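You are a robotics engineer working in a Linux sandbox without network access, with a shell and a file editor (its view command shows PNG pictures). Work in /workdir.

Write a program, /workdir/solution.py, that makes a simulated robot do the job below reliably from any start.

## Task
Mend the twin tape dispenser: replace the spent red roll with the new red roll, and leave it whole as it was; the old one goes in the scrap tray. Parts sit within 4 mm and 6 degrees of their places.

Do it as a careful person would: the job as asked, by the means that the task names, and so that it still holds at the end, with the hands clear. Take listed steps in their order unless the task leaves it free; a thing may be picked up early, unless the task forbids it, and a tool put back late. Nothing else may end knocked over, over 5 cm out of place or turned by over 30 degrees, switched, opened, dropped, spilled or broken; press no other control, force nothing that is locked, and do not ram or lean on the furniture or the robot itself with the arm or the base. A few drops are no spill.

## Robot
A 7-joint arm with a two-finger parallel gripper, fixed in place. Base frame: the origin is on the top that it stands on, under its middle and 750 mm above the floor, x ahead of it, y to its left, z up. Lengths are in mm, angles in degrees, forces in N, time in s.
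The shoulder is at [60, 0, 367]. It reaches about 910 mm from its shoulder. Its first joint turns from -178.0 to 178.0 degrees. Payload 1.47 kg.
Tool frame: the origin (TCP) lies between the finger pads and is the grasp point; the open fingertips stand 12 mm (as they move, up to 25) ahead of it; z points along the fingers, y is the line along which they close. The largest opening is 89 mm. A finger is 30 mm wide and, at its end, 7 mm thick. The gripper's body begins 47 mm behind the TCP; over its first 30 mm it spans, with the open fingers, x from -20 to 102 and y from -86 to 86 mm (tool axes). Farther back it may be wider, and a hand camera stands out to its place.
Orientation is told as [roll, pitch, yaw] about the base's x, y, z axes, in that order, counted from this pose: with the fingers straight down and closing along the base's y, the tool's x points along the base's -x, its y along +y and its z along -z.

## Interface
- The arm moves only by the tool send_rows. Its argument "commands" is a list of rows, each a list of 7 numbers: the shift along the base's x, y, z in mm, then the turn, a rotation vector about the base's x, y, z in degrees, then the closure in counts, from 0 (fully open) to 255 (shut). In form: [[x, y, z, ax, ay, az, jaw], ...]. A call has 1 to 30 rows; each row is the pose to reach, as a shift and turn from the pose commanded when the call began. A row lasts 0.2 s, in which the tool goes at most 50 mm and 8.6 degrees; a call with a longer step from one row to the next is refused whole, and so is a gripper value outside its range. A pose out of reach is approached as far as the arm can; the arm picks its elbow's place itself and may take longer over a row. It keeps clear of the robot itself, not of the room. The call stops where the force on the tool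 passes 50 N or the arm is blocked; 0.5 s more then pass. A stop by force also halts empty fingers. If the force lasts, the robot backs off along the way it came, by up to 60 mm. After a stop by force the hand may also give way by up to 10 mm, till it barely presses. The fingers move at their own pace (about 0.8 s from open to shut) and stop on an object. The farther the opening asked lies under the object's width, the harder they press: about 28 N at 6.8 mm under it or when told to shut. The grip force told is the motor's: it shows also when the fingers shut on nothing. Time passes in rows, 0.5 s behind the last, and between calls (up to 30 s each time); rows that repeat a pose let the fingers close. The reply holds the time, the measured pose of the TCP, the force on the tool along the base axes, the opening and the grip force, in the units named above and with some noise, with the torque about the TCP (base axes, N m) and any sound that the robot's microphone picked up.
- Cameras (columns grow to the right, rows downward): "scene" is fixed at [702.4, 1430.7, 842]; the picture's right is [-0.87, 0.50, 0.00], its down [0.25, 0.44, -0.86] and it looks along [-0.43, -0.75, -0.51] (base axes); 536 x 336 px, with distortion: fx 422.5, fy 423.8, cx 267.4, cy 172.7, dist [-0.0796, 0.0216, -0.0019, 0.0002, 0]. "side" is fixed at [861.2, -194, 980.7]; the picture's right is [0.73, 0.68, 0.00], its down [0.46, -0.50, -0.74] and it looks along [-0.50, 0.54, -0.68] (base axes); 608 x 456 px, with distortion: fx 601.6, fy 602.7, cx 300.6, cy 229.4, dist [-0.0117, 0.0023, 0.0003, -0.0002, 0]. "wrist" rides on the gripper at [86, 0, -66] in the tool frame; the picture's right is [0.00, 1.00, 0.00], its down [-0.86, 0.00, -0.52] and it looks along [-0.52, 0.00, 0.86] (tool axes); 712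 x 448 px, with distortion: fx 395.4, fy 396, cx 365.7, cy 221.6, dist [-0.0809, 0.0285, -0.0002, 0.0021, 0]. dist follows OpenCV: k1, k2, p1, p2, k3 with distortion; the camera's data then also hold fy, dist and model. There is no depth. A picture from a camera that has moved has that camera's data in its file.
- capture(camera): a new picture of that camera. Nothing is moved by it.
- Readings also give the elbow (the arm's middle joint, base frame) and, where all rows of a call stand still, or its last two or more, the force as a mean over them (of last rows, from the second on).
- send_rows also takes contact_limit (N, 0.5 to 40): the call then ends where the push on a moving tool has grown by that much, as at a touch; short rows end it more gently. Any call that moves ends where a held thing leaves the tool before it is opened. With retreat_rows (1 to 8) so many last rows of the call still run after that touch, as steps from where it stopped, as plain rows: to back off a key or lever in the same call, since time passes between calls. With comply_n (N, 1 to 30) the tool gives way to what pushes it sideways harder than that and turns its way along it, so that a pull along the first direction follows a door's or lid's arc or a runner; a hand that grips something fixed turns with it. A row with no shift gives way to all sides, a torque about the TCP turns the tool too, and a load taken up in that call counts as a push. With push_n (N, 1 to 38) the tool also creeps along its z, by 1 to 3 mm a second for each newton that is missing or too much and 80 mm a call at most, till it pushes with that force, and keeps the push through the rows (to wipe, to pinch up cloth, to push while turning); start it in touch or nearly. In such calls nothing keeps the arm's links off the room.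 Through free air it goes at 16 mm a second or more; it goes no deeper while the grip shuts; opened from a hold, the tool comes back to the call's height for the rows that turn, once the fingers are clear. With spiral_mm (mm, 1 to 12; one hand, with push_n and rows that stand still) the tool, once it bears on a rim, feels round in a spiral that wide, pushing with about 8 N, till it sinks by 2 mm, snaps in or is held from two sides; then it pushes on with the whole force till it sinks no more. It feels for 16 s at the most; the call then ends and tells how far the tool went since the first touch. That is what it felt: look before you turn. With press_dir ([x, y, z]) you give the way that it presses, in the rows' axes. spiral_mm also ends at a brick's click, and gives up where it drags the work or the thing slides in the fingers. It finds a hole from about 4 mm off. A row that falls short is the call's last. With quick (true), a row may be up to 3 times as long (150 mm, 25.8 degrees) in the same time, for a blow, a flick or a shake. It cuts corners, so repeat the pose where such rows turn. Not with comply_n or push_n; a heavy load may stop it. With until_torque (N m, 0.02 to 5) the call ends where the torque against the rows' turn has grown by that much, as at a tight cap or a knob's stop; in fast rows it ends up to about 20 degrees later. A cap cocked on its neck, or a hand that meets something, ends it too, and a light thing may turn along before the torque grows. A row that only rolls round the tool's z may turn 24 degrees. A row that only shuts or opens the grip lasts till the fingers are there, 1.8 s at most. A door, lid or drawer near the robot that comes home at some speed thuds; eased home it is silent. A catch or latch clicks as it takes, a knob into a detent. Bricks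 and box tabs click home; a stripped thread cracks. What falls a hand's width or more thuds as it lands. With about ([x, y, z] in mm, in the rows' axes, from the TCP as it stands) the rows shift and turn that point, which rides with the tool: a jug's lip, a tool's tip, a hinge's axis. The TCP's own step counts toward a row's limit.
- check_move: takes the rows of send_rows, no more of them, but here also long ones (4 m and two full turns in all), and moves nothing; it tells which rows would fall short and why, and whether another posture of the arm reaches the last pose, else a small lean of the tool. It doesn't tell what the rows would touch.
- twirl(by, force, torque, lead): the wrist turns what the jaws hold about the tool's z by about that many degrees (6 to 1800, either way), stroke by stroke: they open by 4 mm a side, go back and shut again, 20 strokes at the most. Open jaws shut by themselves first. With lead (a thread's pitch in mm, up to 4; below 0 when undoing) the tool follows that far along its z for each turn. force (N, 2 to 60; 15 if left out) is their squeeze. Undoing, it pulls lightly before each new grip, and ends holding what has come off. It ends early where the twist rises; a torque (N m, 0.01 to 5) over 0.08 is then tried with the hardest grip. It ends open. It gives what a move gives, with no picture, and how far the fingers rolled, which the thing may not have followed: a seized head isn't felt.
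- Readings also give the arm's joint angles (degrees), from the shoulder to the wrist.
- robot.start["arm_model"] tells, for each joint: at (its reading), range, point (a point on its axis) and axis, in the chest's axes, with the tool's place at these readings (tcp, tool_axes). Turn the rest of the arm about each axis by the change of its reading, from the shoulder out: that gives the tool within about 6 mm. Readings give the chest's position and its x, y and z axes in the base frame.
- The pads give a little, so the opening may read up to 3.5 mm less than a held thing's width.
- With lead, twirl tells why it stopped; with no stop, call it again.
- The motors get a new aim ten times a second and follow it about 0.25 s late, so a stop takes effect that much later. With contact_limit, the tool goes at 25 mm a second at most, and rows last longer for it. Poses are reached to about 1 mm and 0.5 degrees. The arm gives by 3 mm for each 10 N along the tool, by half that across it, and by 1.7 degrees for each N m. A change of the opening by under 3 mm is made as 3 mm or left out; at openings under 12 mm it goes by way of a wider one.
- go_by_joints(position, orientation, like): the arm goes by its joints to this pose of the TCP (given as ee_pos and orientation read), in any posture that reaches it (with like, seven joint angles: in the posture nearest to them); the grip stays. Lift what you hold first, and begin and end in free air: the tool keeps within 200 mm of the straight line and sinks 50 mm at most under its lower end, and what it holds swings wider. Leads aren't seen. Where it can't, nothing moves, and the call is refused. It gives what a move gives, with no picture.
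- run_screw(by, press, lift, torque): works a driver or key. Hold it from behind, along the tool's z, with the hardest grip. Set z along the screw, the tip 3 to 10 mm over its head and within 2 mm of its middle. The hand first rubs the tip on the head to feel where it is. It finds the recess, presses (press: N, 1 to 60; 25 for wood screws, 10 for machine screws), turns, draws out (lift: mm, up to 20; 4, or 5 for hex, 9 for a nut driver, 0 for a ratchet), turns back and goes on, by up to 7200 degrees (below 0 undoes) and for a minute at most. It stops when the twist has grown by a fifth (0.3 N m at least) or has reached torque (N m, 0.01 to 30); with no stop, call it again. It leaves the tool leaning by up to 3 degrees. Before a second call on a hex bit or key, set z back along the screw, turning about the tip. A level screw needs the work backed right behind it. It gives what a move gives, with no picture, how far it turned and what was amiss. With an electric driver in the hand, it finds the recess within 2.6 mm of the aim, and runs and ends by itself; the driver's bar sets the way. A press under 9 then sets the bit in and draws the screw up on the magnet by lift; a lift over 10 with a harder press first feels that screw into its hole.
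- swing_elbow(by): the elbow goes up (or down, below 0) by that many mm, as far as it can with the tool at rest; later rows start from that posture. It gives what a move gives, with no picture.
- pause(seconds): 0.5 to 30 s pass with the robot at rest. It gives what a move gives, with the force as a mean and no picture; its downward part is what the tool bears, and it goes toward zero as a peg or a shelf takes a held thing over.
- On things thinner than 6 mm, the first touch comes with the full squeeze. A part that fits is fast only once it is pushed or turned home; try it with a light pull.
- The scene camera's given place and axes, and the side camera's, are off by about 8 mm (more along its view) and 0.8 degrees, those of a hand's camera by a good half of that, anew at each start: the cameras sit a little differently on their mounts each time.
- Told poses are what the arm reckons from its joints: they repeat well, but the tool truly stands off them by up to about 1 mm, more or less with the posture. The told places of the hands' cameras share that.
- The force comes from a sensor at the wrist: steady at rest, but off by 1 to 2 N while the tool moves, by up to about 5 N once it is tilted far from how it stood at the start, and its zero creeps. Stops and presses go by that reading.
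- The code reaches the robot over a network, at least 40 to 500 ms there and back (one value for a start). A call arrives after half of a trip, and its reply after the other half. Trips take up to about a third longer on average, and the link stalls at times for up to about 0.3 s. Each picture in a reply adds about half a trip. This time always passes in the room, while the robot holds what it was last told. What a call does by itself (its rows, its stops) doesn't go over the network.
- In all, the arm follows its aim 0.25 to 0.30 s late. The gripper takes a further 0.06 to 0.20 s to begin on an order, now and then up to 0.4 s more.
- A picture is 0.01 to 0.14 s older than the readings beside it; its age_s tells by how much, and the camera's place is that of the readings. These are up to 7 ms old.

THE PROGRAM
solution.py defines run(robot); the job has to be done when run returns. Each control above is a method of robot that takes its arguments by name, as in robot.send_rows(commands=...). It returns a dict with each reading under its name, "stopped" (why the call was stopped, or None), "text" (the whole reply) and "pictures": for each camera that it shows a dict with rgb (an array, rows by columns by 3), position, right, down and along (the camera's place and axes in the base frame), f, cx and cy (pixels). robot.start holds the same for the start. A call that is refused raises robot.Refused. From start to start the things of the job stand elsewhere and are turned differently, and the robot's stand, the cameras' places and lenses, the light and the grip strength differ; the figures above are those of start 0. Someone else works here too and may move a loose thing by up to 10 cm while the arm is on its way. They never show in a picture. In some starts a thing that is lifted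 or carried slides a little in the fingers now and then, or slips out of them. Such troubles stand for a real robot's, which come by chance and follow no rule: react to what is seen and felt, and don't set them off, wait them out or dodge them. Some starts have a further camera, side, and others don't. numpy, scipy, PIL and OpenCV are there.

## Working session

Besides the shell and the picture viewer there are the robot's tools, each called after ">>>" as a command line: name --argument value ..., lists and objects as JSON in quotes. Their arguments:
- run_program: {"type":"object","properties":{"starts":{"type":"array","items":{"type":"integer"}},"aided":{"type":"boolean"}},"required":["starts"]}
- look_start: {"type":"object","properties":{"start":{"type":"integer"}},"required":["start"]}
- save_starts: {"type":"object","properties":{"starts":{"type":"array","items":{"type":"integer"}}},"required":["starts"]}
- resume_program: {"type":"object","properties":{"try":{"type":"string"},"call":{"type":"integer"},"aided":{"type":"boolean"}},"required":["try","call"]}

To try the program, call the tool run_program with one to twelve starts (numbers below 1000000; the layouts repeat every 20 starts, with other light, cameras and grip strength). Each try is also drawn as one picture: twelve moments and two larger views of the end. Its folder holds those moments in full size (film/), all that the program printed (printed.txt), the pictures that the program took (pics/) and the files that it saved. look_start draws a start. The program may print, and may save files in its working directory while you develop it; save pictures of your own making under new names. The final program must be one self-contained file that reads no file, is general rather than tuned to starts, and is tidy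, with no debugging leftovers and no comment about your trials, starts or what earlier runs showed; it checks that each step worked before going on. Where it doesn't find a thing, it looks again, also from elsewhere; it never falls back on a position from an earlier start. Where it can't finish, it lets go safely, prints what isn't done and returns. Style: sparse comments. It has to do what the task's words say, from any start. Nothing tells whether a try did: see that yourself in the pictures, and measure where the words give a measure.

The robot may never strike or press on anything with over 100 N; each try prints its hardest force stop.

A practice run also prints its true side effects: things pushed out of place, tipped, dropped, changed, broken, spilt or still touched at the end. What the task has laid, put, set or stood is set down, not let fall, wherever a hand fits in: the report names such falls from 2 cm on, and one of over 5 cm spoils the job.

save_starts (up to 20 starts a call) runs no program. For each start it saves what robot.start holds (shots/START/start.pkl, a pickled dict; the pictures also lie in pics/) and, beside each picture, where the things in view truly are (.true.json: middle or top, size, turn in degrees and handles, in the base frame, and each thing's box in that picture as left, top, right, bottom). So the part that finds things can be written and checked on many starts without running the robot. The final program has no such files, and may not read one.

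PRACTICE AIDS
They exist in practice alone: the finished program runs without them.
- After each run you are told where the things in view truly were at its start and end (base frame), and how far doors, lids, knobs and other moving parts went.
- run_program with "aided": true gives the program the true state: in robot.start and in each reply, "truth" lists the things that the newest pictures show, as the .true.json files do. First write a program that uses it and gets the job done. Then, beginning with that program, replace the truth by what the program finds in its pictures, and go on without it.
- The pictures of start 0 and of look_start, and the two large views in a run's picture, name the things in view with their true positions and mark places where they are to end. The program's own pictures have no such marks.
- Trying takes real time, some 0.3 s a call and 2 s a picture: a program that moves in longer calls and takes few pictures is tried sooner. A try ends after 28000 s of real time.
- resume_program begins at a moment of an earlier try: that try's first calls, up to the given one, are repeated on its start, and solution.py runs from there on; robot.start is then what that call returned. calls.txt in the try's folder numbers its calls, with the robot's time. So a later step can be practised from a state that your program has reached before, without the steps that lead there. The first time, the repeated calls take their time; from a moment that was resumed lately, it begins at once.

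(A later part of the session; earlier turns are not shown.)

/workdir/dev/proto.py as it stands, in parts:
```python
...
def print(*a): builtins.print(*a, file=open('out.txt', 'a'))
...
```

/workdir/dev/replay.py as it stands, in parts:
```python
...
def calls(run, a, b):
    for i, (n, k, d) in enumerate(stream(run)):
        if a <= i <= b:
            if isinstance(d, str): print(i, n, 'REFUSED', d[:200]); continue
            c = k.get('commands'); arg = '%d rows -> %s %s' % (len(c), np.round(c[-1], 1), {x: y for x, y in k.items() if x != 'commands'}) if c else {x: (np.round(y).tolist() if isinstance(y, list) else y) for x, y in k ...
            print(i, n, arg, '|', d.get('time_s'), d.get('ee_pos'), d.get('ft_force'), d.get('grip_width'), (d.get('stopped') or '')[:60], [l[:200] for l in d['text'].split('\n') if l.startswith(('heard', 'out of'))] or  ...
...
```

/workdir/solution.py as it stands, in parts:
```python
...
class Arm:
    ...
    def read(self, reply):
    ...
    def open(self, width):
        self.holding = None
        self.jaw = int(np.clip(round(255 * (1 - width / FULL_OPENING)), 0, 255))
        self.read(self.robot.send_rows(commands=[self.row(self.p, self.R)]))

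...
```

>>> run_program --starts '[450,451,452,453,454,455,456,457,458,459]' --aided false

```text
start 450: the program ran to its end; ended at 476 s after 317 calls; force stops 0; side effects: none; picture: runs/068_start450/film.png
truly, at the start (base frame, mm): ribbed spool middle [180.0, 441.0, 54.0], turned 65.0 degrees; ribbed spool middle [180.0, 379.0, 54.0], turned 66.0 degrees; green roll middle [180.0, 441.0, 54.0], turned 65.0 degrees; spool clip middle [180.0, 441.0, 74.0], turned 90.0 degrees; red roll middle [82.0, 345.0, 18.0], turned 80.0 degrees; spool clip middle [180.0, 379.0, 74.0], turned 90.0 degrees; dust hood middle [179.0, 410.0, 77.0], turned 90.0 degrees; spent red roll middle [180.0, 379.0, 54.0], turned 66.0 degrees; scrap tray top [190.0, 572.0, 14.0], turned 90.0 degrees; full tape end middle [-75.0, 372.0, 6.0], turned -118.0 degrees; full tape roll middle [-67.0, 393.0, 6.0], turned 90.0 degrees; tape spool middle [1.0, 224.0, 33.0], turned 118.0 degrees; nearly used-up tape roll middle [1.0, 221.0, 33.0], turned 106.0 degrees; tape dispenser middle [16.0, 224.0, 22.0], turned 91.0 degrees; tape dispenser leaflet middle [-94.0, 648.0, 133.0], turned 91.0 degrees; twin tape dispenser middle [200.0, 410.0, 37.0], turned 90.0 degrees
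truly, at the end (base frame, mm): ribbed spool middle [179.0, 440.0, 54.0], turned 180.0 degrees; ribbed spool middle [180.0, 379.0, 54.0], turned 1.0 degrees; green roll middle [179.0, 440.0, 54.0], turned 180.0 degrees; spool clip middle [179.0, 440.0, 74.0], turned 91.0 degrees; red roll middle [180.0, 379.0, 54.0], turned -179.0 degrees; spool clip middle [179.0, 378.0, 74.0], turned 90.0 degrees; dust hood middle [178.0, 409.0, 77.0], turned 91.0 degrees; spent red roll middle [152.0, 573.0, 24.0], turned 161.0 degrees; scrap tray top [190.0, 573.0, 14.0], turned 90.0 degrees; twin tape dispenser middle [199.0, 409.0, 37.0], turned 91.0 degrees; tape work board middle [180.0, 430.0, 5.0], turned 90.0 degrees; scrap tray middle [190.0, 573.0, 24.0], turned 90.0 degrees; tape spool middle [1.0, 224.0, 33.0], turned 118.0 degrees; nearly used-up tape roll middle [1.0, 221.0, 33.0], turned 106.0 degrees; tape dispenser middle [16.0, 224.0, 22.0], turned 91.0 degrees; full tape roll middle [-67.0, 393.0, 6.0], turned 90.0 degrees
truly, parts that move: top pedestal drawer slides from 0 (shut) to 405 (open) mm: 0 at the start, 0 to 0 on the way, 0 at the end; cable hatch flap turns from 0 (shut) to 100 (open) degrees: 37 at the start, 37 to 37 on the way, 37 at the end
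The new red roll is in, clip and hood are back on, and the spent roll is in the tray.

start 451: the program ran to its end; ended at 518 s after 283 calls; force stops 0; side effects: none; picture: runs/068_start451/film.png
truly, at the start (base frame, mm): ribbed spool middle [230.0, 441.0, 54.0], turned 63.0 degrees; ribbed spool middle [230.0, 379.0, 54.0], turned 66.0 degrees; green roll middle [230.0, 441.0, 54.0], turned 63.0 degrees; spool clip middle [230.0, 441.0, 74.0], turned 90.0 degrees; red roll middle [260.0, 284.0, 20.0], turned 103.0 degrees; spool clip middle [230.0, 379.0, 74.0], turned 90.0 degrees; dust hood middle [229.0, 410.0, 77.0], turned 90.0 degrees; spent red roll middle [230.0, 379.0, 54.0], turned 66.0 degrees; scrap tray top [240.0, 572.0, 14.0], turned 90.0 degrees; tape spool middle [51.0, 224.0, 33.0], turned 118.0 degrees; nearly used-up tape roll middle [51.0, 221.0, 33.0], turned 106.0 degrees; twin tape dispenser middle [250.0, 410.0, 37.0], turned 90.0 degrees; full tape roll middle [-17.0, 393.0, 6.0], turned 90.0 degrees; tape dispenser middle [66.0, 224.0, 22.0], turned 91.0 degrees; tape work board middle [230.0, 430.0, 5.0], turned 90.0 degrees; scrap tray middle [240.0, 572.0, 24.0], turned 90.0 degrees
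truly, at the end (base frame, mm): ribbed spool middle [230.0, 441.0, 54.0], turned 172.0 degrees; ribbed spool middle [230.0, 379.0, 54.0], turned 0.0 degrees; green roll middle [230.0, 441.0, 54.0], turned 172.0 degrees; spool clip middle [230.0, 441.0, 74.0], turned 90.0 degrees; red roll middle [230.0, 379.0, 54.0], turned -180.0 degrees; spool clip middle [230.0, 379.0, 74.0], turned 90.0 degrees; dust hood middle [229.0, 410.0, 77.0], turned 90.0 degrees; spent red roll middle [202.0, 573.0, 24.0], turned 160.0 degrees; scrap tray top [240.0, 572.0, 14.0], turned 90.0 degrees; twin tape dispenser middle [250.0, 410.0, 37.0], turned 90.0 degrees; tape work board middle [230.0, 430.0, 5.0], turned 90.0 degrees; scrap tray middle [240.0, 572.0, 24.0], turned 90.0 degrees; tape spool middle [51.0, 224.0, 33.0], turned 118.0 degrees; nearly used-up tape roll middle [51.0, 221.0, 33.0], turned 106.0 degrees; tape dispenser middle [66.0, 224.0, 22.0], turned 91.0 degrees; full tape roll middle [-17.0, 393.0, 6.0], turned 90.0 degrees
truly, parts that move: top pedestal drawer slides from 0 (shut) to 405 (open) mm: 0 at the start, 0 to 0 on the way, 0 at the end; cable hatch flap turns from 0 (shut) to 100 (open) degrees: 37 at the start, 37 to 37 on the way, 37 at the end
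The new red roll is in, clip and hood are back on, and the spent roll is in the tray.

start 452: the program ran to its end; ended at 533 s after 291 calls; force stops 0; side effects: none; picture: runs/068_start452/film.png
truly, at the start (base frame, mm): ribbed spool middle [230.0, 441.0, 54.0], turned 67.0 degrees; ribbed spool middle [230.0, 379.0, 54.0], turned 68.0 degrees; green roll middle [230.0, 441.0, 54.0], turned 67.0 degrees; spool clip middle [230.0, 441.0, 74.0], turned 90.0 degrees; red roll middle [267.0, 220.0, 16.0], turned 86.0 degrees; spool clip middle [230.0, 379.0, 74.0], turned 90.0 degrees; dust hood middle [229.0, 410.0, 77.0], turned 90.0 degrees; spent red roll middle [230.0, 379.0, 54.0], turned 68.0 degrees; scrap tray top [240.0, 572.0, 14.0], turned 90.0 degrees; tape dispenser leaflet middle [-34.0, 691.0, 133.0], turned 95.0 degrees; full tape roll middle [-17.0, 393.0, 6.0], turned 90.0 degrees; cable hatch flap middle [-247.0, 600.0, 27.0], turned to 37.0 degrees (shut 0.0, open 100.0); adapter lead middle [-223.0, 488.0, -36.0]; tape spool middle [51.0, 224.0, 33.0], turned 118.0 degrees; nearly used-up tape roll middle [51.0, 221.0, 33.0], turned 106.0 degrees; scrap tray middle [240.0, 572.0, 24.0], turned 90.0 degrees
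truly, at the end (base frame, mm): ribbed spool middle [229.0, 440.0, 54.0], turned 177.0 degrees; ribbed spool middle [230.0, 378.0, 54.0], turned 1.0 degrees; green roll middle [229.0, 440.0, 54.0], turned 177.0 degrees; spool clip middle [229.0, 440.0, 74.0], turned 91.0 degrees; red roll middle [230.0, 378.0, 54.0], turned -179.0 degrees; spool clip middle [229.0, 378.0, 74.0], turned 91.0 degrees; dust hood middle [228.0, 409.0, 77.0], turned 91.0 degrees; spent red roll middle [202.0, 572.0, 24.0], turned -177.0 degrees; scrap tray top [240.0, 572.0, 14.0], turned 90.0 degrees; twin tape dispenser middle [249.0, 409.0, 37.0], turned 91.0 degrees; tape work board middle [230.0, 430.0, 5.0], turned 90.0 degrees; scrap tray middle [240.0, 572.0, 24.0], turned 90.0 degrees; tape spool middle [51.0, 224.0, 33.0], turned 118.0 degrees; nearly used-up tape roll middle [51.0, 221.0, 33.0], turned 106.0 degrees; tape dispenser middle [66.0, 224.0, 22.0], turned 91.0 degrees; full tape roll middle [-17.0, 393.0, 6.0], turned 90.0 degrees
truly, parts that move: cable hatch flap turns from 0 (shut) to 100 (open) degrees: 37 at the start, 37 to 37 on the way, 37 at the end; top pedestal drawer slides from 0 (shut) to 405 (open) mm: 0 at the start, 0 to 0 on the way, 0 at the end
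free_spool: the part slipped out of the fingers
The new red roll is in, clip and hood are back on, and the spent roll is in the tray.

start 453: the program ran to its end; ended at 523 s after 293 calls; force stops 0; side effects: none; picture: runs/068_start453/film.png
truly, at the start (base frame, mm): ribbed spool middle [230.0, 391.0, 54.0], turned 67.0 degrees; ribbed spool middle [230.0, 329.0, 54.0], turned 67.0 degrees; green roll middle [230.0, 391.0, 54.0], turned 67.0 degrees; spool clip middle [230.0, 391.0, 74.0], turned 90.0 degrees; red roll middle [215.0, 168.0, 16.0], turned -87.0 degrees; spool clip middle [230.0, 329.0, 74.0], turned 90.0 degrees; dust hood middle [229.0, 360.0, 77.0], turned 90.0 degrees; spent red roll middle [230.0, 329.0, 54.0], turned 67.0 degrees; scrap tray top [240.0, 522.0, 14.0], turned 90.0 degrees; tape dispenser leaflet middle [-24.0, 596.0, 133.0], turned 87.0 degrees; full tape roll middle [-17.0, 343.0, 6.0], turned 90.0 degrees; cable hatch flap middle [-247.0, 550.0, 27.0], turned to 37.0 degrees (shut 0.0, open 100.0); scrap tray middle [240.0, 522.0, 24.0], turned 90.0 degrees; adapter lead middle [-223.0, 438.0, -36.0]; tape work board middle [230.0, 380.0, 5.0], turned 90.0 degrees; twin tape dispenser middle [250.0, 360.0, 37.0], turned 90.0 degrees
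truly, at the end (base frame, mm): ribbed spool middle [230.0, 391.0, 54.0], turned 177.0 degrees; ribbed spool middle [230.0, 329.0, 54.0], turned 1.0 degrees; green roll middle [230.0, 391.0, 54.0], turned 177.0 degrees; spool clip middle [230.0, 391.0, 74.0], turned 90.0 degrees; red roll middle [230.0, 329.0, 54.0], turned -179.0 degrees; spool clip middle [230.0, 329.0, 74.0], turned 90.0 degrees; dust hood middle [229.0, 360.0, 77.0], turned 90.0 degrees; spent red roll middle [202.0, 524.0, 24.0], turned 161.0 degrees; scrap tray top [240.0, 523.0, 14.0], turned 90.0 degrees; twin tape dispenser middle [250.0, 360.0, 37.0], turned 90.0 degrees; tape work board middle [230.0, 381.0, 5.0], turned 90.0 degrees; scrap tray middle [240.0, 523.0, 24.0], turned 90.0 degrees; tape dispenser middle [66.0, 174.0, 22.0], turned 91.0 degrees; full tape roll middle [-17.0, 343.0, 6.0], turned 90.0 degrees; tape dispenser leaflet middle [-24.0, 596.0, 133.0], turned 87.0 degrees
truly, parts that move: cable hatch flap turns from 0 (shut) to 100 (open) degrees: 37 at the start, 37 to 37 on the way, 37 at the end; top pedestal drawer slides from 0 (shut) to 405 (open) mm: 0 at the start, 0 to 0 on the way, 0 at the end
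The new red roll is in, clip and hood are back on, and the spent roll is in the tray.

start 454: the program ran to its end; ended at 435 s after 293 calls; force stops 0; side effects: none; picture: runs/068_start454/film.png
truly, at the start (base frame, mm): ribbed spool middle [230.0, 441.0, 54.0], turned 63.0 degrees; ribbed spool middle [230.0, 379.0, 54.0], turned 66.0 degrees; green roll middle [230.0, 441.0, 54.0], turned 63.0 degrees; spool clip middle [230.0, 441.0, 74.0], turned 90.0 degrees; red roll middle [264.0, 238.0, 20.0], turned -2.0 degrees; spool clip middle [230.0, 379.0, 74.0], turned 90.0 degrees; dust hood middle [229.0, 410.0, 77.0], turned 90.0 degrees; spent red roll middle [230.0, 379.0, 54.0], turned 66.0 degrees; scrap tray top [240.0, 572.0, 14.0], turned 90.0 degrees; full tape roll middle [-17.0, 393.0, 6.0], turned 90.0 degrees; tape dispenser leaflet middle [11.0, 686.0, 133.0], turned 89.0 degrees; tape spool middle [51.0, 224.0, 33.0], turned 118.0 degrees; nearly used-up tape roll middle [51.0, 221.0, 33.0], turned 106.0 degrees; twin tape dispenser middle [250.0, 410.0, 37.0], turned 90.0 degrees; tape work board middle [230.0, 430.0, 5.0], turned 90.0 degrees; tape dispenser middle [66.0, 224.0, 22.0], turned 91.0 degrees
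truly, at the end (base frame, mm): ribbed spool middle [229.0, 441.0, 54.0], turned 177.0 degrees; ribbed spool middle [229.0, 379.0, 54.0], turned 0.0 degrees; green roll middle [229.0, 441.0, 54.0], turned 177.0 degrees; spool clip middle [229.0, 441.0, 74.0], turned 90.0 degrees; red roll middle [229.0, 379.0, 54.0], turned -180.0 degrees; spool clip middle [230.0, 379.0, 74.0], turned 90.0 degrees; dust hood middle [228.0, 410.0, 77.0], turned 90.0 degrees; spent red roll middle [203.0, 572.0, 24.0], turned 160.0 degrees; scrap tray top [240.0, 572.0, 14.0], turned 90.0 degrees; twin tape dispenser middle [249.0, 410.0, 37.0], turned 90.0 degrees; tape work board middle [230.0, 430.0, 5.0], turned 90.0 degrees; scrap tray middle [240.0, 572.0, 24.0], turned 90.0 degrees; tape spool middle [51.0, 224.0, 33.0], turned 118.0 degrees; nearly used-up tape roll middle [51.0, 221.0, 33.0], turned 106.0 degrees; tape dispenser middle [66.0, 224.0, 22.0], turned 91.0 degrees; full tape roll middle [-17.0, 393.0, 6.0], turned 90.0 degrees
truly, parts that move: top pedestal drawer slides from 0 (shut) to 405 (open) mm: 0 at the start, 0 to 0 on the way, 0 at the end; cable hatch flap turns from 0 (shut) to 100 (open) degrees: 37 at the start, 37 to 37 on the way, 37 at the end
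The new red roll is in, clip and hood are back on, and the spent roll is in the tray.

start 455: the program ran to its end; ended at 443 s after 293 calls; force stops 0; side effects: none; picture: runs/068_start455/film.png
truly, at the start (base frame, mm): green roll middle [230.0, 441.0, 54.0], turned 65.0 degrees; spool clip middle [230.0, 441.0, 74.0], turned 90.0 degrees; red roll middle [132.0, 435.0, 18.0], turned 38.0 degrees; spool clip middle [230.0, 379.0, 74.0], turned 90.0 degrees; dust hood middle [229.0, 410.0, 77.0], turned 90.0 degrees; spent red roll middle [230.0, 379.0, 54.0], turned 65.0 degrees; scrap tray top [240.0, 572.0, 14.0], turned 90.0 degrees; twin tape dispenser middle [250.0, 410.0, 37.0], turned 90.0 degrees; tape work board middle [230.0, 430.0, 5.0], turned 90.0 degrees
truly, at the end (base frame, mm): ribbed spool middle [230.0, 442.0, 54.0], turned 172.0 degrees; ribbed spool middle [230.0, 379.0, 54.0], turned 0.0 degrees; green roll middle [230.0, 442.0, 54.0], turned 172.0 degrees; spool clip middle [230.0, 442.0, 74.0], turned 90.0 degrees; red roll middle [230.0, 379.0, 54.0], turned -180.0 degrees; spool clip middle [230.0, 380.0, 74.0], turned 90.0 degrees; dust hood middle [229.0, 411.0, 77.0], turned 90.0 degrees; spent red roll middle [201.0, 573.0, 24.0], turned 160.0 degrees; scrap tray top [240.0, 573.0, 14.0], turned 90.0 degrees; twin tape dispenser middle [250.0, 411.0, 37.0], turned 90.0 degrees; tape work board middle [230.0, 431.0, 5.0], turned 90.0 degrees; scrap tray middle [240.0, 573.0, 24.0], turned 90.0 degrees; tape spool middle [52.0, 224.0, 33.0], turned 118.0 degrees; nearly used-up tape roll middle [52.0, 221.0, 33.0], turned 106.0 degrees; tape dispenser middle [66.0, 224.0, 22.0], turned 91.0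 degrees; full tape roll middle [-17.0, 393.0, 6.0], turned 90.0 degrees
truly, parts that move: top pedestal drawer slides from 0 (shut) to 405 (open) mm: 0 at the start, 0 to 0 on the way, 0 at the end
The new red roll is in, clip and hood are back on, and the spent roll is in the tray.

start 456: the program ran to its end; ended at 499 s after 295 calls; force stops 0; side effects: none; picture: runs/068_start456/film.png
truly, at the start (base frame, mm): ribbed spool middle [130.0, 441.0, 54.0], turned 61.0 degrees; ribbed spool middle [130.0, 379.0, 54.0], turned 64.0 degrees; green roll middle [130.0, 441.0, 54.0], turned 61.0 degrees; spool clip middle [130.0, 441.0, 74.0], turned 90.0 degrees; red roll middle [100.0, 286.0, 20.0], turned -3.0 degrees; spool clip middle [130.0, 379.0, 74.0], turned 90.0 degrees; dust hood middle [129.0, 410.0, 77.0], turned 90.0 degrees; spent red roll middle [130.0, 379.0, 54.0], turned 64.0 degrees; scrap tray top [140.0, 572.0, 14.0], turned 90.0 degrees; twin tape dispenser middle [150.0, 410.0, 37.0], turned 90.0 degrees; tape work board middle [130.0, 430.0, 5.0], turned 90.0 degrees; scrap tray middle [140.0, 572.0, 24.0], turned 90.0 degrees; tape spool middle [-49.0, 224.0, 33.0], turned 118.0 degrees; nearly used-up tape roll middle [-49.0, 221.0, 33.0], turned 106.0 degrees
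truly, at the end (base frame, mm): ribbed spool middle [129.0, 440.0, 54.0], turned 180.0 degrees; ribbed spool middle [130.0, 378.0, 54.0], turned 0.0 degrees; green roll middle [129.0, 440.0, 54.0], turned 180.0 degrees; spool clip middle [129.0, 440.0, 74.0], turned 90.0 degrees; red roll middle [130.0, 378.0, 54.0], turned -180.0 degrees; spool clip middle [129.0, 378.0, 74.0], turned 90.0 degrees; dust hood middle [128.0, 409.0, 77.0], turned 90.0 degrees; spent red roll middle [101.0, 573.0, 24.0], turned 161.0 degrees; scrap tray top [140.0, 572.0, 14.0], turned 90.0 degrees; twin tape dispenser middle [149.0, 409.0, 37.0], turned 90.0 degrees; tape work board middle [130.0, 430.0, 5.0], turned 90.0 degrees; scrap tray middle [140.0, 572.0, 24.0], turned 90.0 degrees; tape spool middle [-49.0, 224.0, 33.0], turned 118.0 degrees; nearly used-up tape roll middle [-49.0, 221.0, 33.0], turned 106.0 degrees; tape dispenser middle [-34.0, 224.0, 22.0], turned 91.0 degrees; full tape roll middle [-117.0, 393.0, 6.0], turned 90.0 degrees
truly, parts that move: top pedestal drawer slides from 0 (shut) to 405 (open) mm: 0 at the start, 0 to 0 on the way, 0 at the end; cable hatch flap turns from 0 (shut) to 100 (open) degrees: 37 at the start, 37 to 37 on the way, 37 at the end
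The new red roll is in, clip and hood are back on, and the spent roll is in the tray.

start 457: the program ran to its end; ended at 566 s after 299 calls; force stops 0; side effects: none; picture: runs/068_start457/film.png
truly, at the start (base frame, mm): ribbed spool middle [130.0, 441.0, 54.0], turned 63.0 degrees; ribbed spool middle [130.0, 379.0, 54.0], turned 66.0 degrees; green roll middle [130.0, 441.0, 54.0], turned 63.0 degrees; spool clip middle [130.0, 441.0, 74.0], turned 90.0 degrees; red roll middle [156.0, 299.0, 20.0], turned -88.0 degrees; spool clip middle [130.0, 379.0, 74.0], turned 90.0 degrees; dust hood middle [129.0, 410.0, 77.0], turned 90.0 degrees; spent red roll middle [130.0, 379.0, 54.0], turned 66.0 degrees; scrap tray top [140.0, 572.0, 14.0], turned 90.0 degrees; full tape roll middle [-117.0, 393.0, 6.0], turned 90.0 degrees; tape dispenser leaflet middle [-144.0, 760.0, 133.0], turned 93.0 degrees; cable hatch flap middle [-347.0, 600.0, 27.0], turned to 37.0 degrees (shut 0.0, open 100.0); tape spool middle [-49.0, 224.0, 33.0], turned 118.0 degrees; nearly used-up tape roll middle [-49.0, 221.0, 33.0], turned 106.0 degrees; adapter lead middle [-323.0, 488.0, -36.0]; tape dispenser middle [-34.0, 224.0, 22.0], turned 91.0 degrees
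truly, at the end (base frame, mm): ribbed spool middle [130.0, 442.0, 54.0], turned 177.0 degrees; ribbed spool middle [129.0, 380.0, 54.0], turned 0.0 degrees; green roll middle [130.0, 442.0, 54.0], turned 177.0 degrees; spool clip middle [130.0, 442.0, 74.0], turned 90.0 degrees; red roll middle [129.0, 380.0, 54.0], turned 0.0 degrees; spool clip middle [130.0, 380.0, 74.0], turned 90.0 degrees; dust hood middle [129.0, 411.0, 77.0], turned 90.0 degrees; spent red roll middle [102.0, 574.0, 24.0], turned 161.0 degrees; scrap tray top [140.0, 573.0, 14.0], turned 90.0 degrees; twin tape dispenser middle [150.0, 411.0, 37.0], turned 90.0 degrees; tape work board middle [130.0, 431.0, 5.0], turned 90.0 degrees; scrap tray middle [140.0, 573.0, 24.0], turned 90.0 degrees; tape spool middle [-49.0, 224.0, 33.0], turned 118.0 degrees; nearly used-up tape roll middle [-49.0, 221.0, 33.0], turned 106.0 degrees; tape dispenser middle [-34.0, 224.0, 22.0], turned 91.0 degrees; full tape roll middle [-117.0, 393.0, 6.0], turned 90.0 degrees
truly, parts that move: cable hatch flap turns from 0 (shut) to 100 (open) degrees: 37 at the start, 37 to 37 on the way, 37 at the end; top pedestal drawer slides from 0 (shut) to 405 (open) mm: 0 at the start, 0 to 0 on the way, 0 at the end
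The new red roll is in, clip and hood are back on, and the spent roll is in the tray.

start 458: the program ran to its end; ended at 418 s after 289 calls; force stops 0; side effects: none; picture: runs/068_start458/film.png
truly, at the start (base frame, mm): green roll middle [230.0, 391.0, 54.0], turned 64.0 degrees; spool clip middle [230.0, 391.0, 74.0], turned 90.0 degrees; red roll middle [314.0, 212.0, 20.0], turned 84.0 degrees; spool clip middle [230.0, 329.0, 74.0], turned 90.0 degrees; dust hood middle [229.0, 360.0, 77.0], turned 90.0 degrees; spent red roll middle [230.0, 329.0, 54.0], turned 67.0 degrees; scrap tray top [240.0, 522.0, 14.0], turned 90.0 degrees; twin tape dispenser middle [250.0, 360.0, 37.0], turned 90.0 degrees; tape work board middle [230.0, 380.0, 5.0], turned 90.0 degrees; scrap tray middle [240.0, 522.0, 24.0], turned 90.0 degrees
truly, at the end (base frame, mm): ribbed spool middle [230.0, 392.0, 54.0], turned 174.0 degrees; ribbed spool middle [230.0, 329.0, 54.0], turned 0.0 degrees; green roll middle [230.0, 392.0, 54.0], turned 174.0 degrees; spool clip middle [230.0, 392.0, 74.0], turned 90.0 degrees; red roll middle [230.0, 329.0, 54.0], turned -180.0 degrees; spool clip middle [230.0, 330.0, 74.0], turned 90.0 degrees; dust hood middle [229.0, 361.0, 77.0], turned 90.0 degrees; spent red roll middle [204.0, 523.0, 24.0], turned 160.0 degrees; scrap tray top [240.0, 523.0, 14.0], turned 90.0 degrees; twin tape dispenser middle [250.0, 361.0, 37.0], turned 90.0 degrees; tape work board middle [230.0, 381.0, 5.0], turned 90.0 degrees; scrap tray middle [240.0, 523.0, 24.0], turned 90.0 degrees; tape dispenser middle [66.0, 174.0, 22.0], turned 91.0 degrees; full tape roll middle [-17.0, 343.0, 6.0], turned 90.0 degrees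; tape dispenser leaflet middle [-41.0, 637.0, 133.0], turned 90.0 degrees
truly, parts that move: top pedestal drawer slides from 0 (shut) to 405 (open) mm: 0 at the start, 0 to 0 on the way, 0 at the end; cable hatch flap turns from 0 (shut) to 100 (open) degrees: 37 at the start, 37 to 37 on the way, 37 at the end
The new red roll is in, clip and hood are back on, and the spent roll is in the tray.

start 459: the program ran to its end; ended at 428 s after 283 calls; force stops 0; side effects: none; picture: runs/068_start459/film.png
truly, at the start (base frame, mm): ribbed spool middle [180.0, 391.0, 54.0], turned 65.0 degrees; ribbed spool middle [180.0, 329.0, 54.0], turned 66.0 degrees; green roll middle [180.0, 391.0, 54.0], turned 65.0 degrees; spool clip middle [180.0, 391.0, 74.0], turned 90.0 degrees; red roll middle [85.0, 253.0, 19.0], turned -102.0 degrees; spool clip middle [180.0, 329.0, 74.0], turned 90.0 degrees; dust hood middle [179.0, 360.0, 77.0], turned 90.0 degrees; spent red roll middle [180.0, 329.0, 54.0], turned 66.0 degrees; scrap tray top [190.0, 522.0, 14.0], turned 90.0 degrees; twin tape dispenser middle [200.0, 360.0, 37.0], turned 90.0 degrees; tape work board middle [180.0, 380.0, 5.0], turned 90.0 degrees; scrap tray middle [190.0, 522.0, 24.0], turned 90.0 degrees; tape dispenser leaflet middle [-54.0, 630.0, 133.0], turned 91.0 degrees; full tape roll middle [-67.0, 343.0, 6.0], turned 90.0 degrees; tape dispenser middle [16.0, 174.0, 22.0], turned 91.0 degrees
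truly, at the end (base frame, mm): ribbed spool middle [180.0, 391.0, 54.0], turned 177.0 degrees; ribbed spool middle [180.0, 329.0, 54.0], turned 0.0 degrees; green roll middle [180.0, 391.0, 54.0], turned 177.0 degrees; spool clip middle [180.0, 391.0, 74.0], turned 90.0 degrees; red roll middle [180.0, 329.0, 54.0], turned 0.0 degrees; spool clip middle [180.0, 329.0, 74.0], turned 90.0 degrees; dust hood middle [179.0, 360.0, 77.0], turned 90.0 degrees; spent red roll middle [153.0, 523.0, 24.0], turned 161.0 degrees; scrap tray top [190.0, 522.0, 14.0], turned 90.0 degrees; twin tape dispenser middle [200.0, 360.0, 37.0], turned 90.0 degrees; tape work board middle [180.0, 380.0, 5.0], turned 90.0 degrees; scrap tray middle [190.0, 522.0, 24.0], turned 90.0 degrees; tape dispenser middle [16.0, 174.0, 22.0], turned 91.0 degrees; full tape roll middle [-67.0, 343.0, 6.0], turned 90.0 degrees; tape dispenser leaflet middle [-54.0, 630.0, 133.0], turned 91.0 degrees
truly, parts that move: top pedestal drawer slides from 0 (shut) to 405 (open) mm: 0 at the start, 0 to 0 on the way, 0 at the end; cable hatch flap turns from 0 (shut) to 100 (open) degrees: 37 at the start, 37 to 37 on the way, 37 at the end
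The new red roll is in, clip and hood are back on, and the spent roll is in the tray.
```

```bash
cd /workdir; python3 - <<'EOF'
L=[l.split() for l in open('/workdir/runs/067_start448/calls.txt')]
prev=0; out=[]
for l in L:
    t=float(l[1]); out.append('%s%s:%.1f'%(l[3][0] if l[3]!='check_move' else 'k',l[0],t-prev)); prev=t
print(' '.join(out[80:]))
EOF
ls runs/067_start448/pics | grep png | tr '\n' ' '
```

```text
s81:1.4 s82:5.0 s83:1.4 s84:1.7 g85:3.0 g86:3.0 c87:0.4 g88:1.8 c89:0.4 k90:1.1 s91:1.1 g92:2.2 c93:0.5 s94:1.4 s95:3.5 s96:1.5 s97:1.6 s98:1.6 g99:3.0 g100:3.1 c101:0.5 s102:1.5 s103:4.9 s104:1.2 s105:3.2 s106:1.3 s107:1.8 s108:1.7 g109:2.9 g110:3.1 c111:0.5 g112:1.8 c113:0.4 k114:3.7 s115:1.5 g116:2.1 c117:0.5 s118:1.5 s119:3.5 s120:2.1 s121:1.3 s122:1.6 g123:2.0 c124:0.4 s125:1.5 s126:4.9 s127:1.4 s128:1.8 g129:1.5 c130:0.5 g131:1.6 c132:0.4 g133:2.9 c134:0.4 g135:1.7 c136:0.4 k137:2.5 s138:1.5 g139:1.5 c140:0.6 s141:1.5 s142:3.5 s143:1.6 s144:1.8 s145:1.2 g146:2.2 c147:0.4 s148:1.7 s149:6.4 s150:1.4 s151:1.8 g152:1.4 c153:0.4 g154:1.7 c155:0.5 s156:2.1 g157:1.5 s158:3.6 s159:1.8 s160:1.8 s161:1.9 s162:2.0 s163:2.0 s164:1.8 s165:1.2 g166:1.5 c167:0.4 g168:1.7 c169:0.5 k170:1.8 s171:1.8 g172:3.0 g173:2.6 s174:2.0 c175:0.5 s176:1.5 s177:3.1 s178:2.2 s179:1.8 s180:1.8 g181:3.2 g182:3.0 s183:3.6 c184:0.5 s185:1.5 s186:4.9 s187:1.4 s188:1.8 g189:2.0 c190:0.5 g191:1.6 c192:0.5 k193:1.1 s194:1.8 g195:1.4 c196:0.5 s197:1.5 s198:3.5 s199:1.6 s200:1.6 s201:1.9 g202:3.0 s203:2.2 c204:0.4 s205:1.7 s206:6.4 s207:1.3 s208:1.8 g209:1.3 c210:0.5 g211:3.2 c212:0.4 g213:1.8 c214:0.4 k215:1.1 k216:0.6 s217:1.4 g218:2.7 g219:2.2 s220:2.7 c221:0.5 s222:1.5 s223:3.0 s224:1.7 s225:1.6 s226:2.7 g227:2.6 g228:1.7 g229:1.6 s230:2.0 c231:0.5 s232:1.6 s233:6.3 s234:1.7 s235:1.2 s236:1.7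 s237:1.7 g238:3.0 c239:0.5 g240:3.3 c241:0.5 g242:1.5 c243:0.5 g244:3.9 c245:0.5 g246:3.0 c247:0.5 g248:1.6 c249:0.4 k250:0.9 s251:1.8 g252:3.0 c253:0.5 s254:1.4 s255:3.6 s256:1.5 s257:1.5 g258:2.7 c259:0.4 s260:1.8 s261:6.9 s262:2.0 s263:1.7 s264:1.7 s265:1.9 s266:2.0 s267:2.0 s268:1.9 s269:2.0 s270:1.1 s271:1.4 s272:1.8 g273:1.7
000_scene.png 000_side.png 000_wrist.png 002_scene.png 003_wrist.png 004_side.png 006_wrist.png 010_wrist.png 013_wrist.png 015_wrist.png 018_wrist.png 020_wrist.png 023_wrist.png 025_wrist.png 028_wrist.png 030_wrist.png 033_wrist.png 037_wrist.png 049_wrist.png 057_wrist.png 062_wrist.png 075_wrist.png 085_wrist.png 091_wrist.png 101_wrist.png 109_wrist.png 112_wrist.png 116_wrist.png 126_wrist.png 138_wrist.png 140_wrist.png 145_wrist.png 153_wrist.png 160_wrist.png 162_wrist.png 164_wrist.png 166_wrist.png 171_wrist.png 179_wrist.png 185_wrist.png 188_wrist.png 201_wrist.png 203_wrist.png 210_wrist.png 220_wrist.png 227_wrist.png 229_wrist.png 233_wrist.png 242_wrist.png 248_wrist.png 250_wrist.png 253_wrist.png 260_wrist.png 271_wrist.png 280_wrist.png 282_wrist.png 284_wrist.png 286_wrist.png 288_wrist.png 290_wrist.png 295_wrist.png 301_wrist.png 
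```

View /workdir/runs/068_start452/film.png

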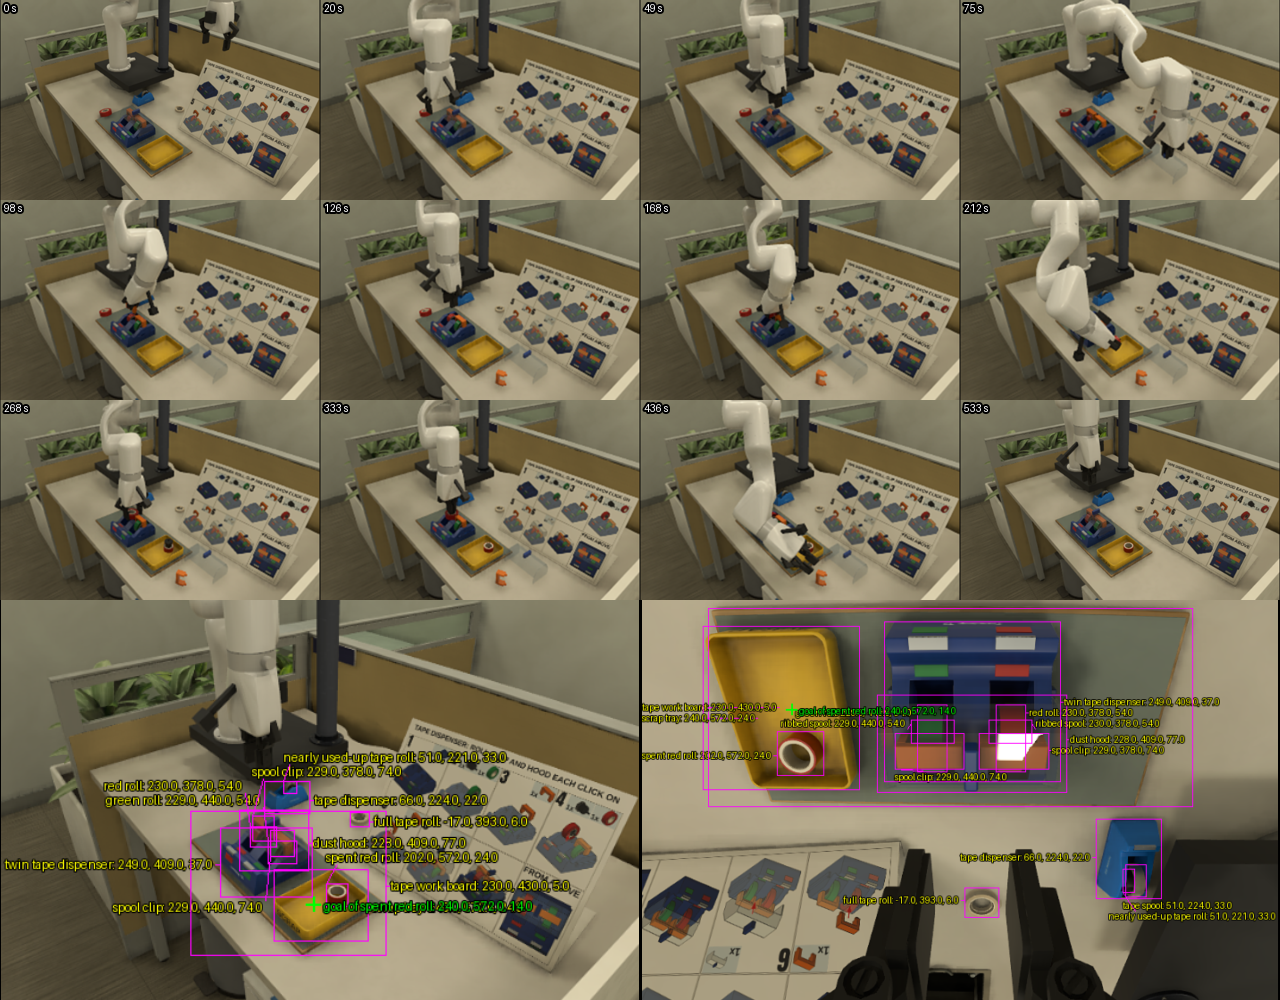

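```bash
cd /workdir && python3 - <<'EOF'
from PIL import Image
import numpy as np
ims=[]
for n in ('075','220','233','242'):
    a=np.asarray(Image.open(f'runs/067_start448/pics/{n}_wrist.png').convert('RGB'))/255.
    ims.append((a**0.55*255).astype('uint8'))
Image.fromarray(np.vstack([np.hstack(ims[:2]),np.hstack(ims[2:])])).save('/tmp/m.png')
EOF
cmp solution.py dev/keep/solution_final_067.py && printf 'def run(robot):\n    print(robot.start["stopped"], robot.start["ft_force"], [l for l in robot.start["text"].splitlines() if l.startswith(("heard", "stopped"))])\n' > solution.py
```

```text
(no output)
```

View /tmp/m.png

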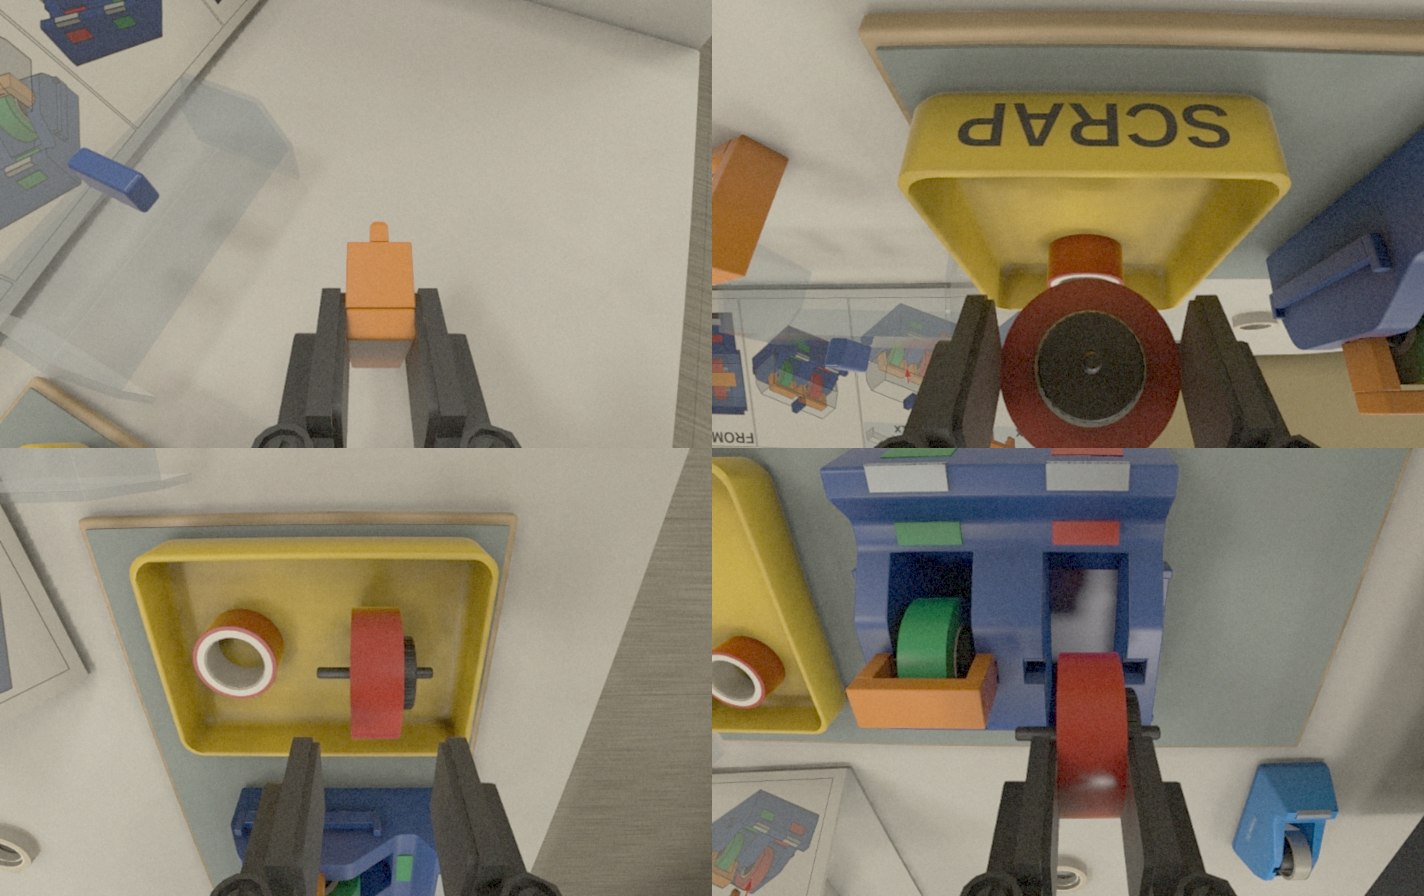

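>>> resume_program --try "067_start448" --call 164

```text
start 448: the program ran to its end; ended at 298 s after 0 calls; force stops 1, the hardest at 53 N; side effects: red lane spool is still touched; picture: runs/069_start448/film.png
truly, at the start (base frame, mm): ribbed spool middle [391.0, 20.0, 54.0], turned -25.0 degrees; green roll middle [391.0, 20.0, 54.0], turned -25.0 degrees; spool clip middle [391.0, 20.0, 74.0], turned 0.0 degrees; red roll middle [263.0, 123.0, 17.0], turned 114.0 degrees; spool clip middle [329.0, 20.0, 74.0], turned 0.0 degrees; dust hood middle [360.0, 21.0, 77.0], turned 0.0 degrees; spent red roll middle [329.0, 20.0, 54.0], turned -24.0 degrees; scrap tray top [522.0, 10.0, 14.0], turned 0.0 degrees
truly, at the end (base frame, mm): ribbed spool middle [391.0, 20.0, 54.0], turned 89.0 degrees; ribbed spool middle [325.0, 22.0, 74.0], turned 71.0 degrees; green roll middle [391.0, 20.0, 54.0], turned 89.0 degrees; spool clip middle [391.0, 20.0, 74.0], turned 0.0 degrees; red roll middle [325.0, 22.0, 74.0], turned 22.0 degrees; spool clip middle [660.0, -13.0, 25.0], turned -155.0 degrees; dust hood middle [659.0, 98.0, 35.0], turned 0.0 degrees; spent red roll middle [522.0, 47.0, 24.0], turned 71.0 degrees; scrap tray top [522.0, 10.0, 14.0], turned 0.0 degrees; twin tape dispenser middle [360.0, 0.0, 37.0], turned 0.0 degrees; tape work board middle [380.0, 20.0, 5.0], turned 0.0 degrees; scrap tray middle [522.0, 10.0, 24.0], turned 0.0 degrees; tape dispenser middle [174.0, 184.0, 22.0], turned 1.0 degrees; tape spool middle [174.0, 198.0, 33.0], turned 28.0 degrees; nearly used-up tape roll middle [171.0, 198.0, 33.0], turned 16.0 degrees; full tape roll middle [343.0, 267.0, 6.0], turned 0.0 degrees
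truly, parts that move: top pedestal drawer slides from 0 (shut) to 405 (open) mm: 0 at the start, 0 to 0 on the way, 0 at the end; cable hatch flap turns from 0 (shut) to 100 (open) degrees: 37 at the start, 37 to 37 on the way, 37 at the end
stopped in row 5: the force on the tool passed its limit at 53 N (the readings are from after the stop); the commanded pose is now the measured one [-1.4, 0.0, 3.5] ['heard: snap', 'stopped in row 5: the force on the tool passed its limit at 53 N (the readings are from after the stop); the commanded pose is now the measured one']
```

```bash
cd /workdir && cp dev/keep/solution_final_067.py solution.py && cmp solution.py runs/068_start459/solution.py && cmp solution.py runs/067_start440/solution.py && echo identical && python3 -c "
import ast;t=ast.parse(open('solution.py').read())
print([n.name for n in t.body if isinstance(n,ast.FunctionDef)][-2:])
import re,collections
s=open('solution.py').read()
names=[n.name for n in ast.walk(t) if isinstance(n,(ast.FunctionDef,ast.ClassDef))]+[x.id for n in t.body if isinstance(n,ast.Assign) for x in ast.walk(n.targets[0]) if isinstance(x,ast.Name)]
print('unused:',[n for n in names if len(re.findall(r'\b'+n+r'\b',s))<2])"; grep -c "truth\|pickle\|dev wrapper" solution.py; grep -n "print(" solution.py | cut -c1-130
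```

```text
identical
['attempt', 'run']
unused: ['run']
0
1508:            print(f"{step.__name__}: {trouble}")
1530:            print(f"Stopped, since {problem}. Not done: {'; '.join(name for name, _ in steps[done:])}.")
1532:    print("The new red roll is in, clip and hood are back on, and the spent roll is in the tray.")
```

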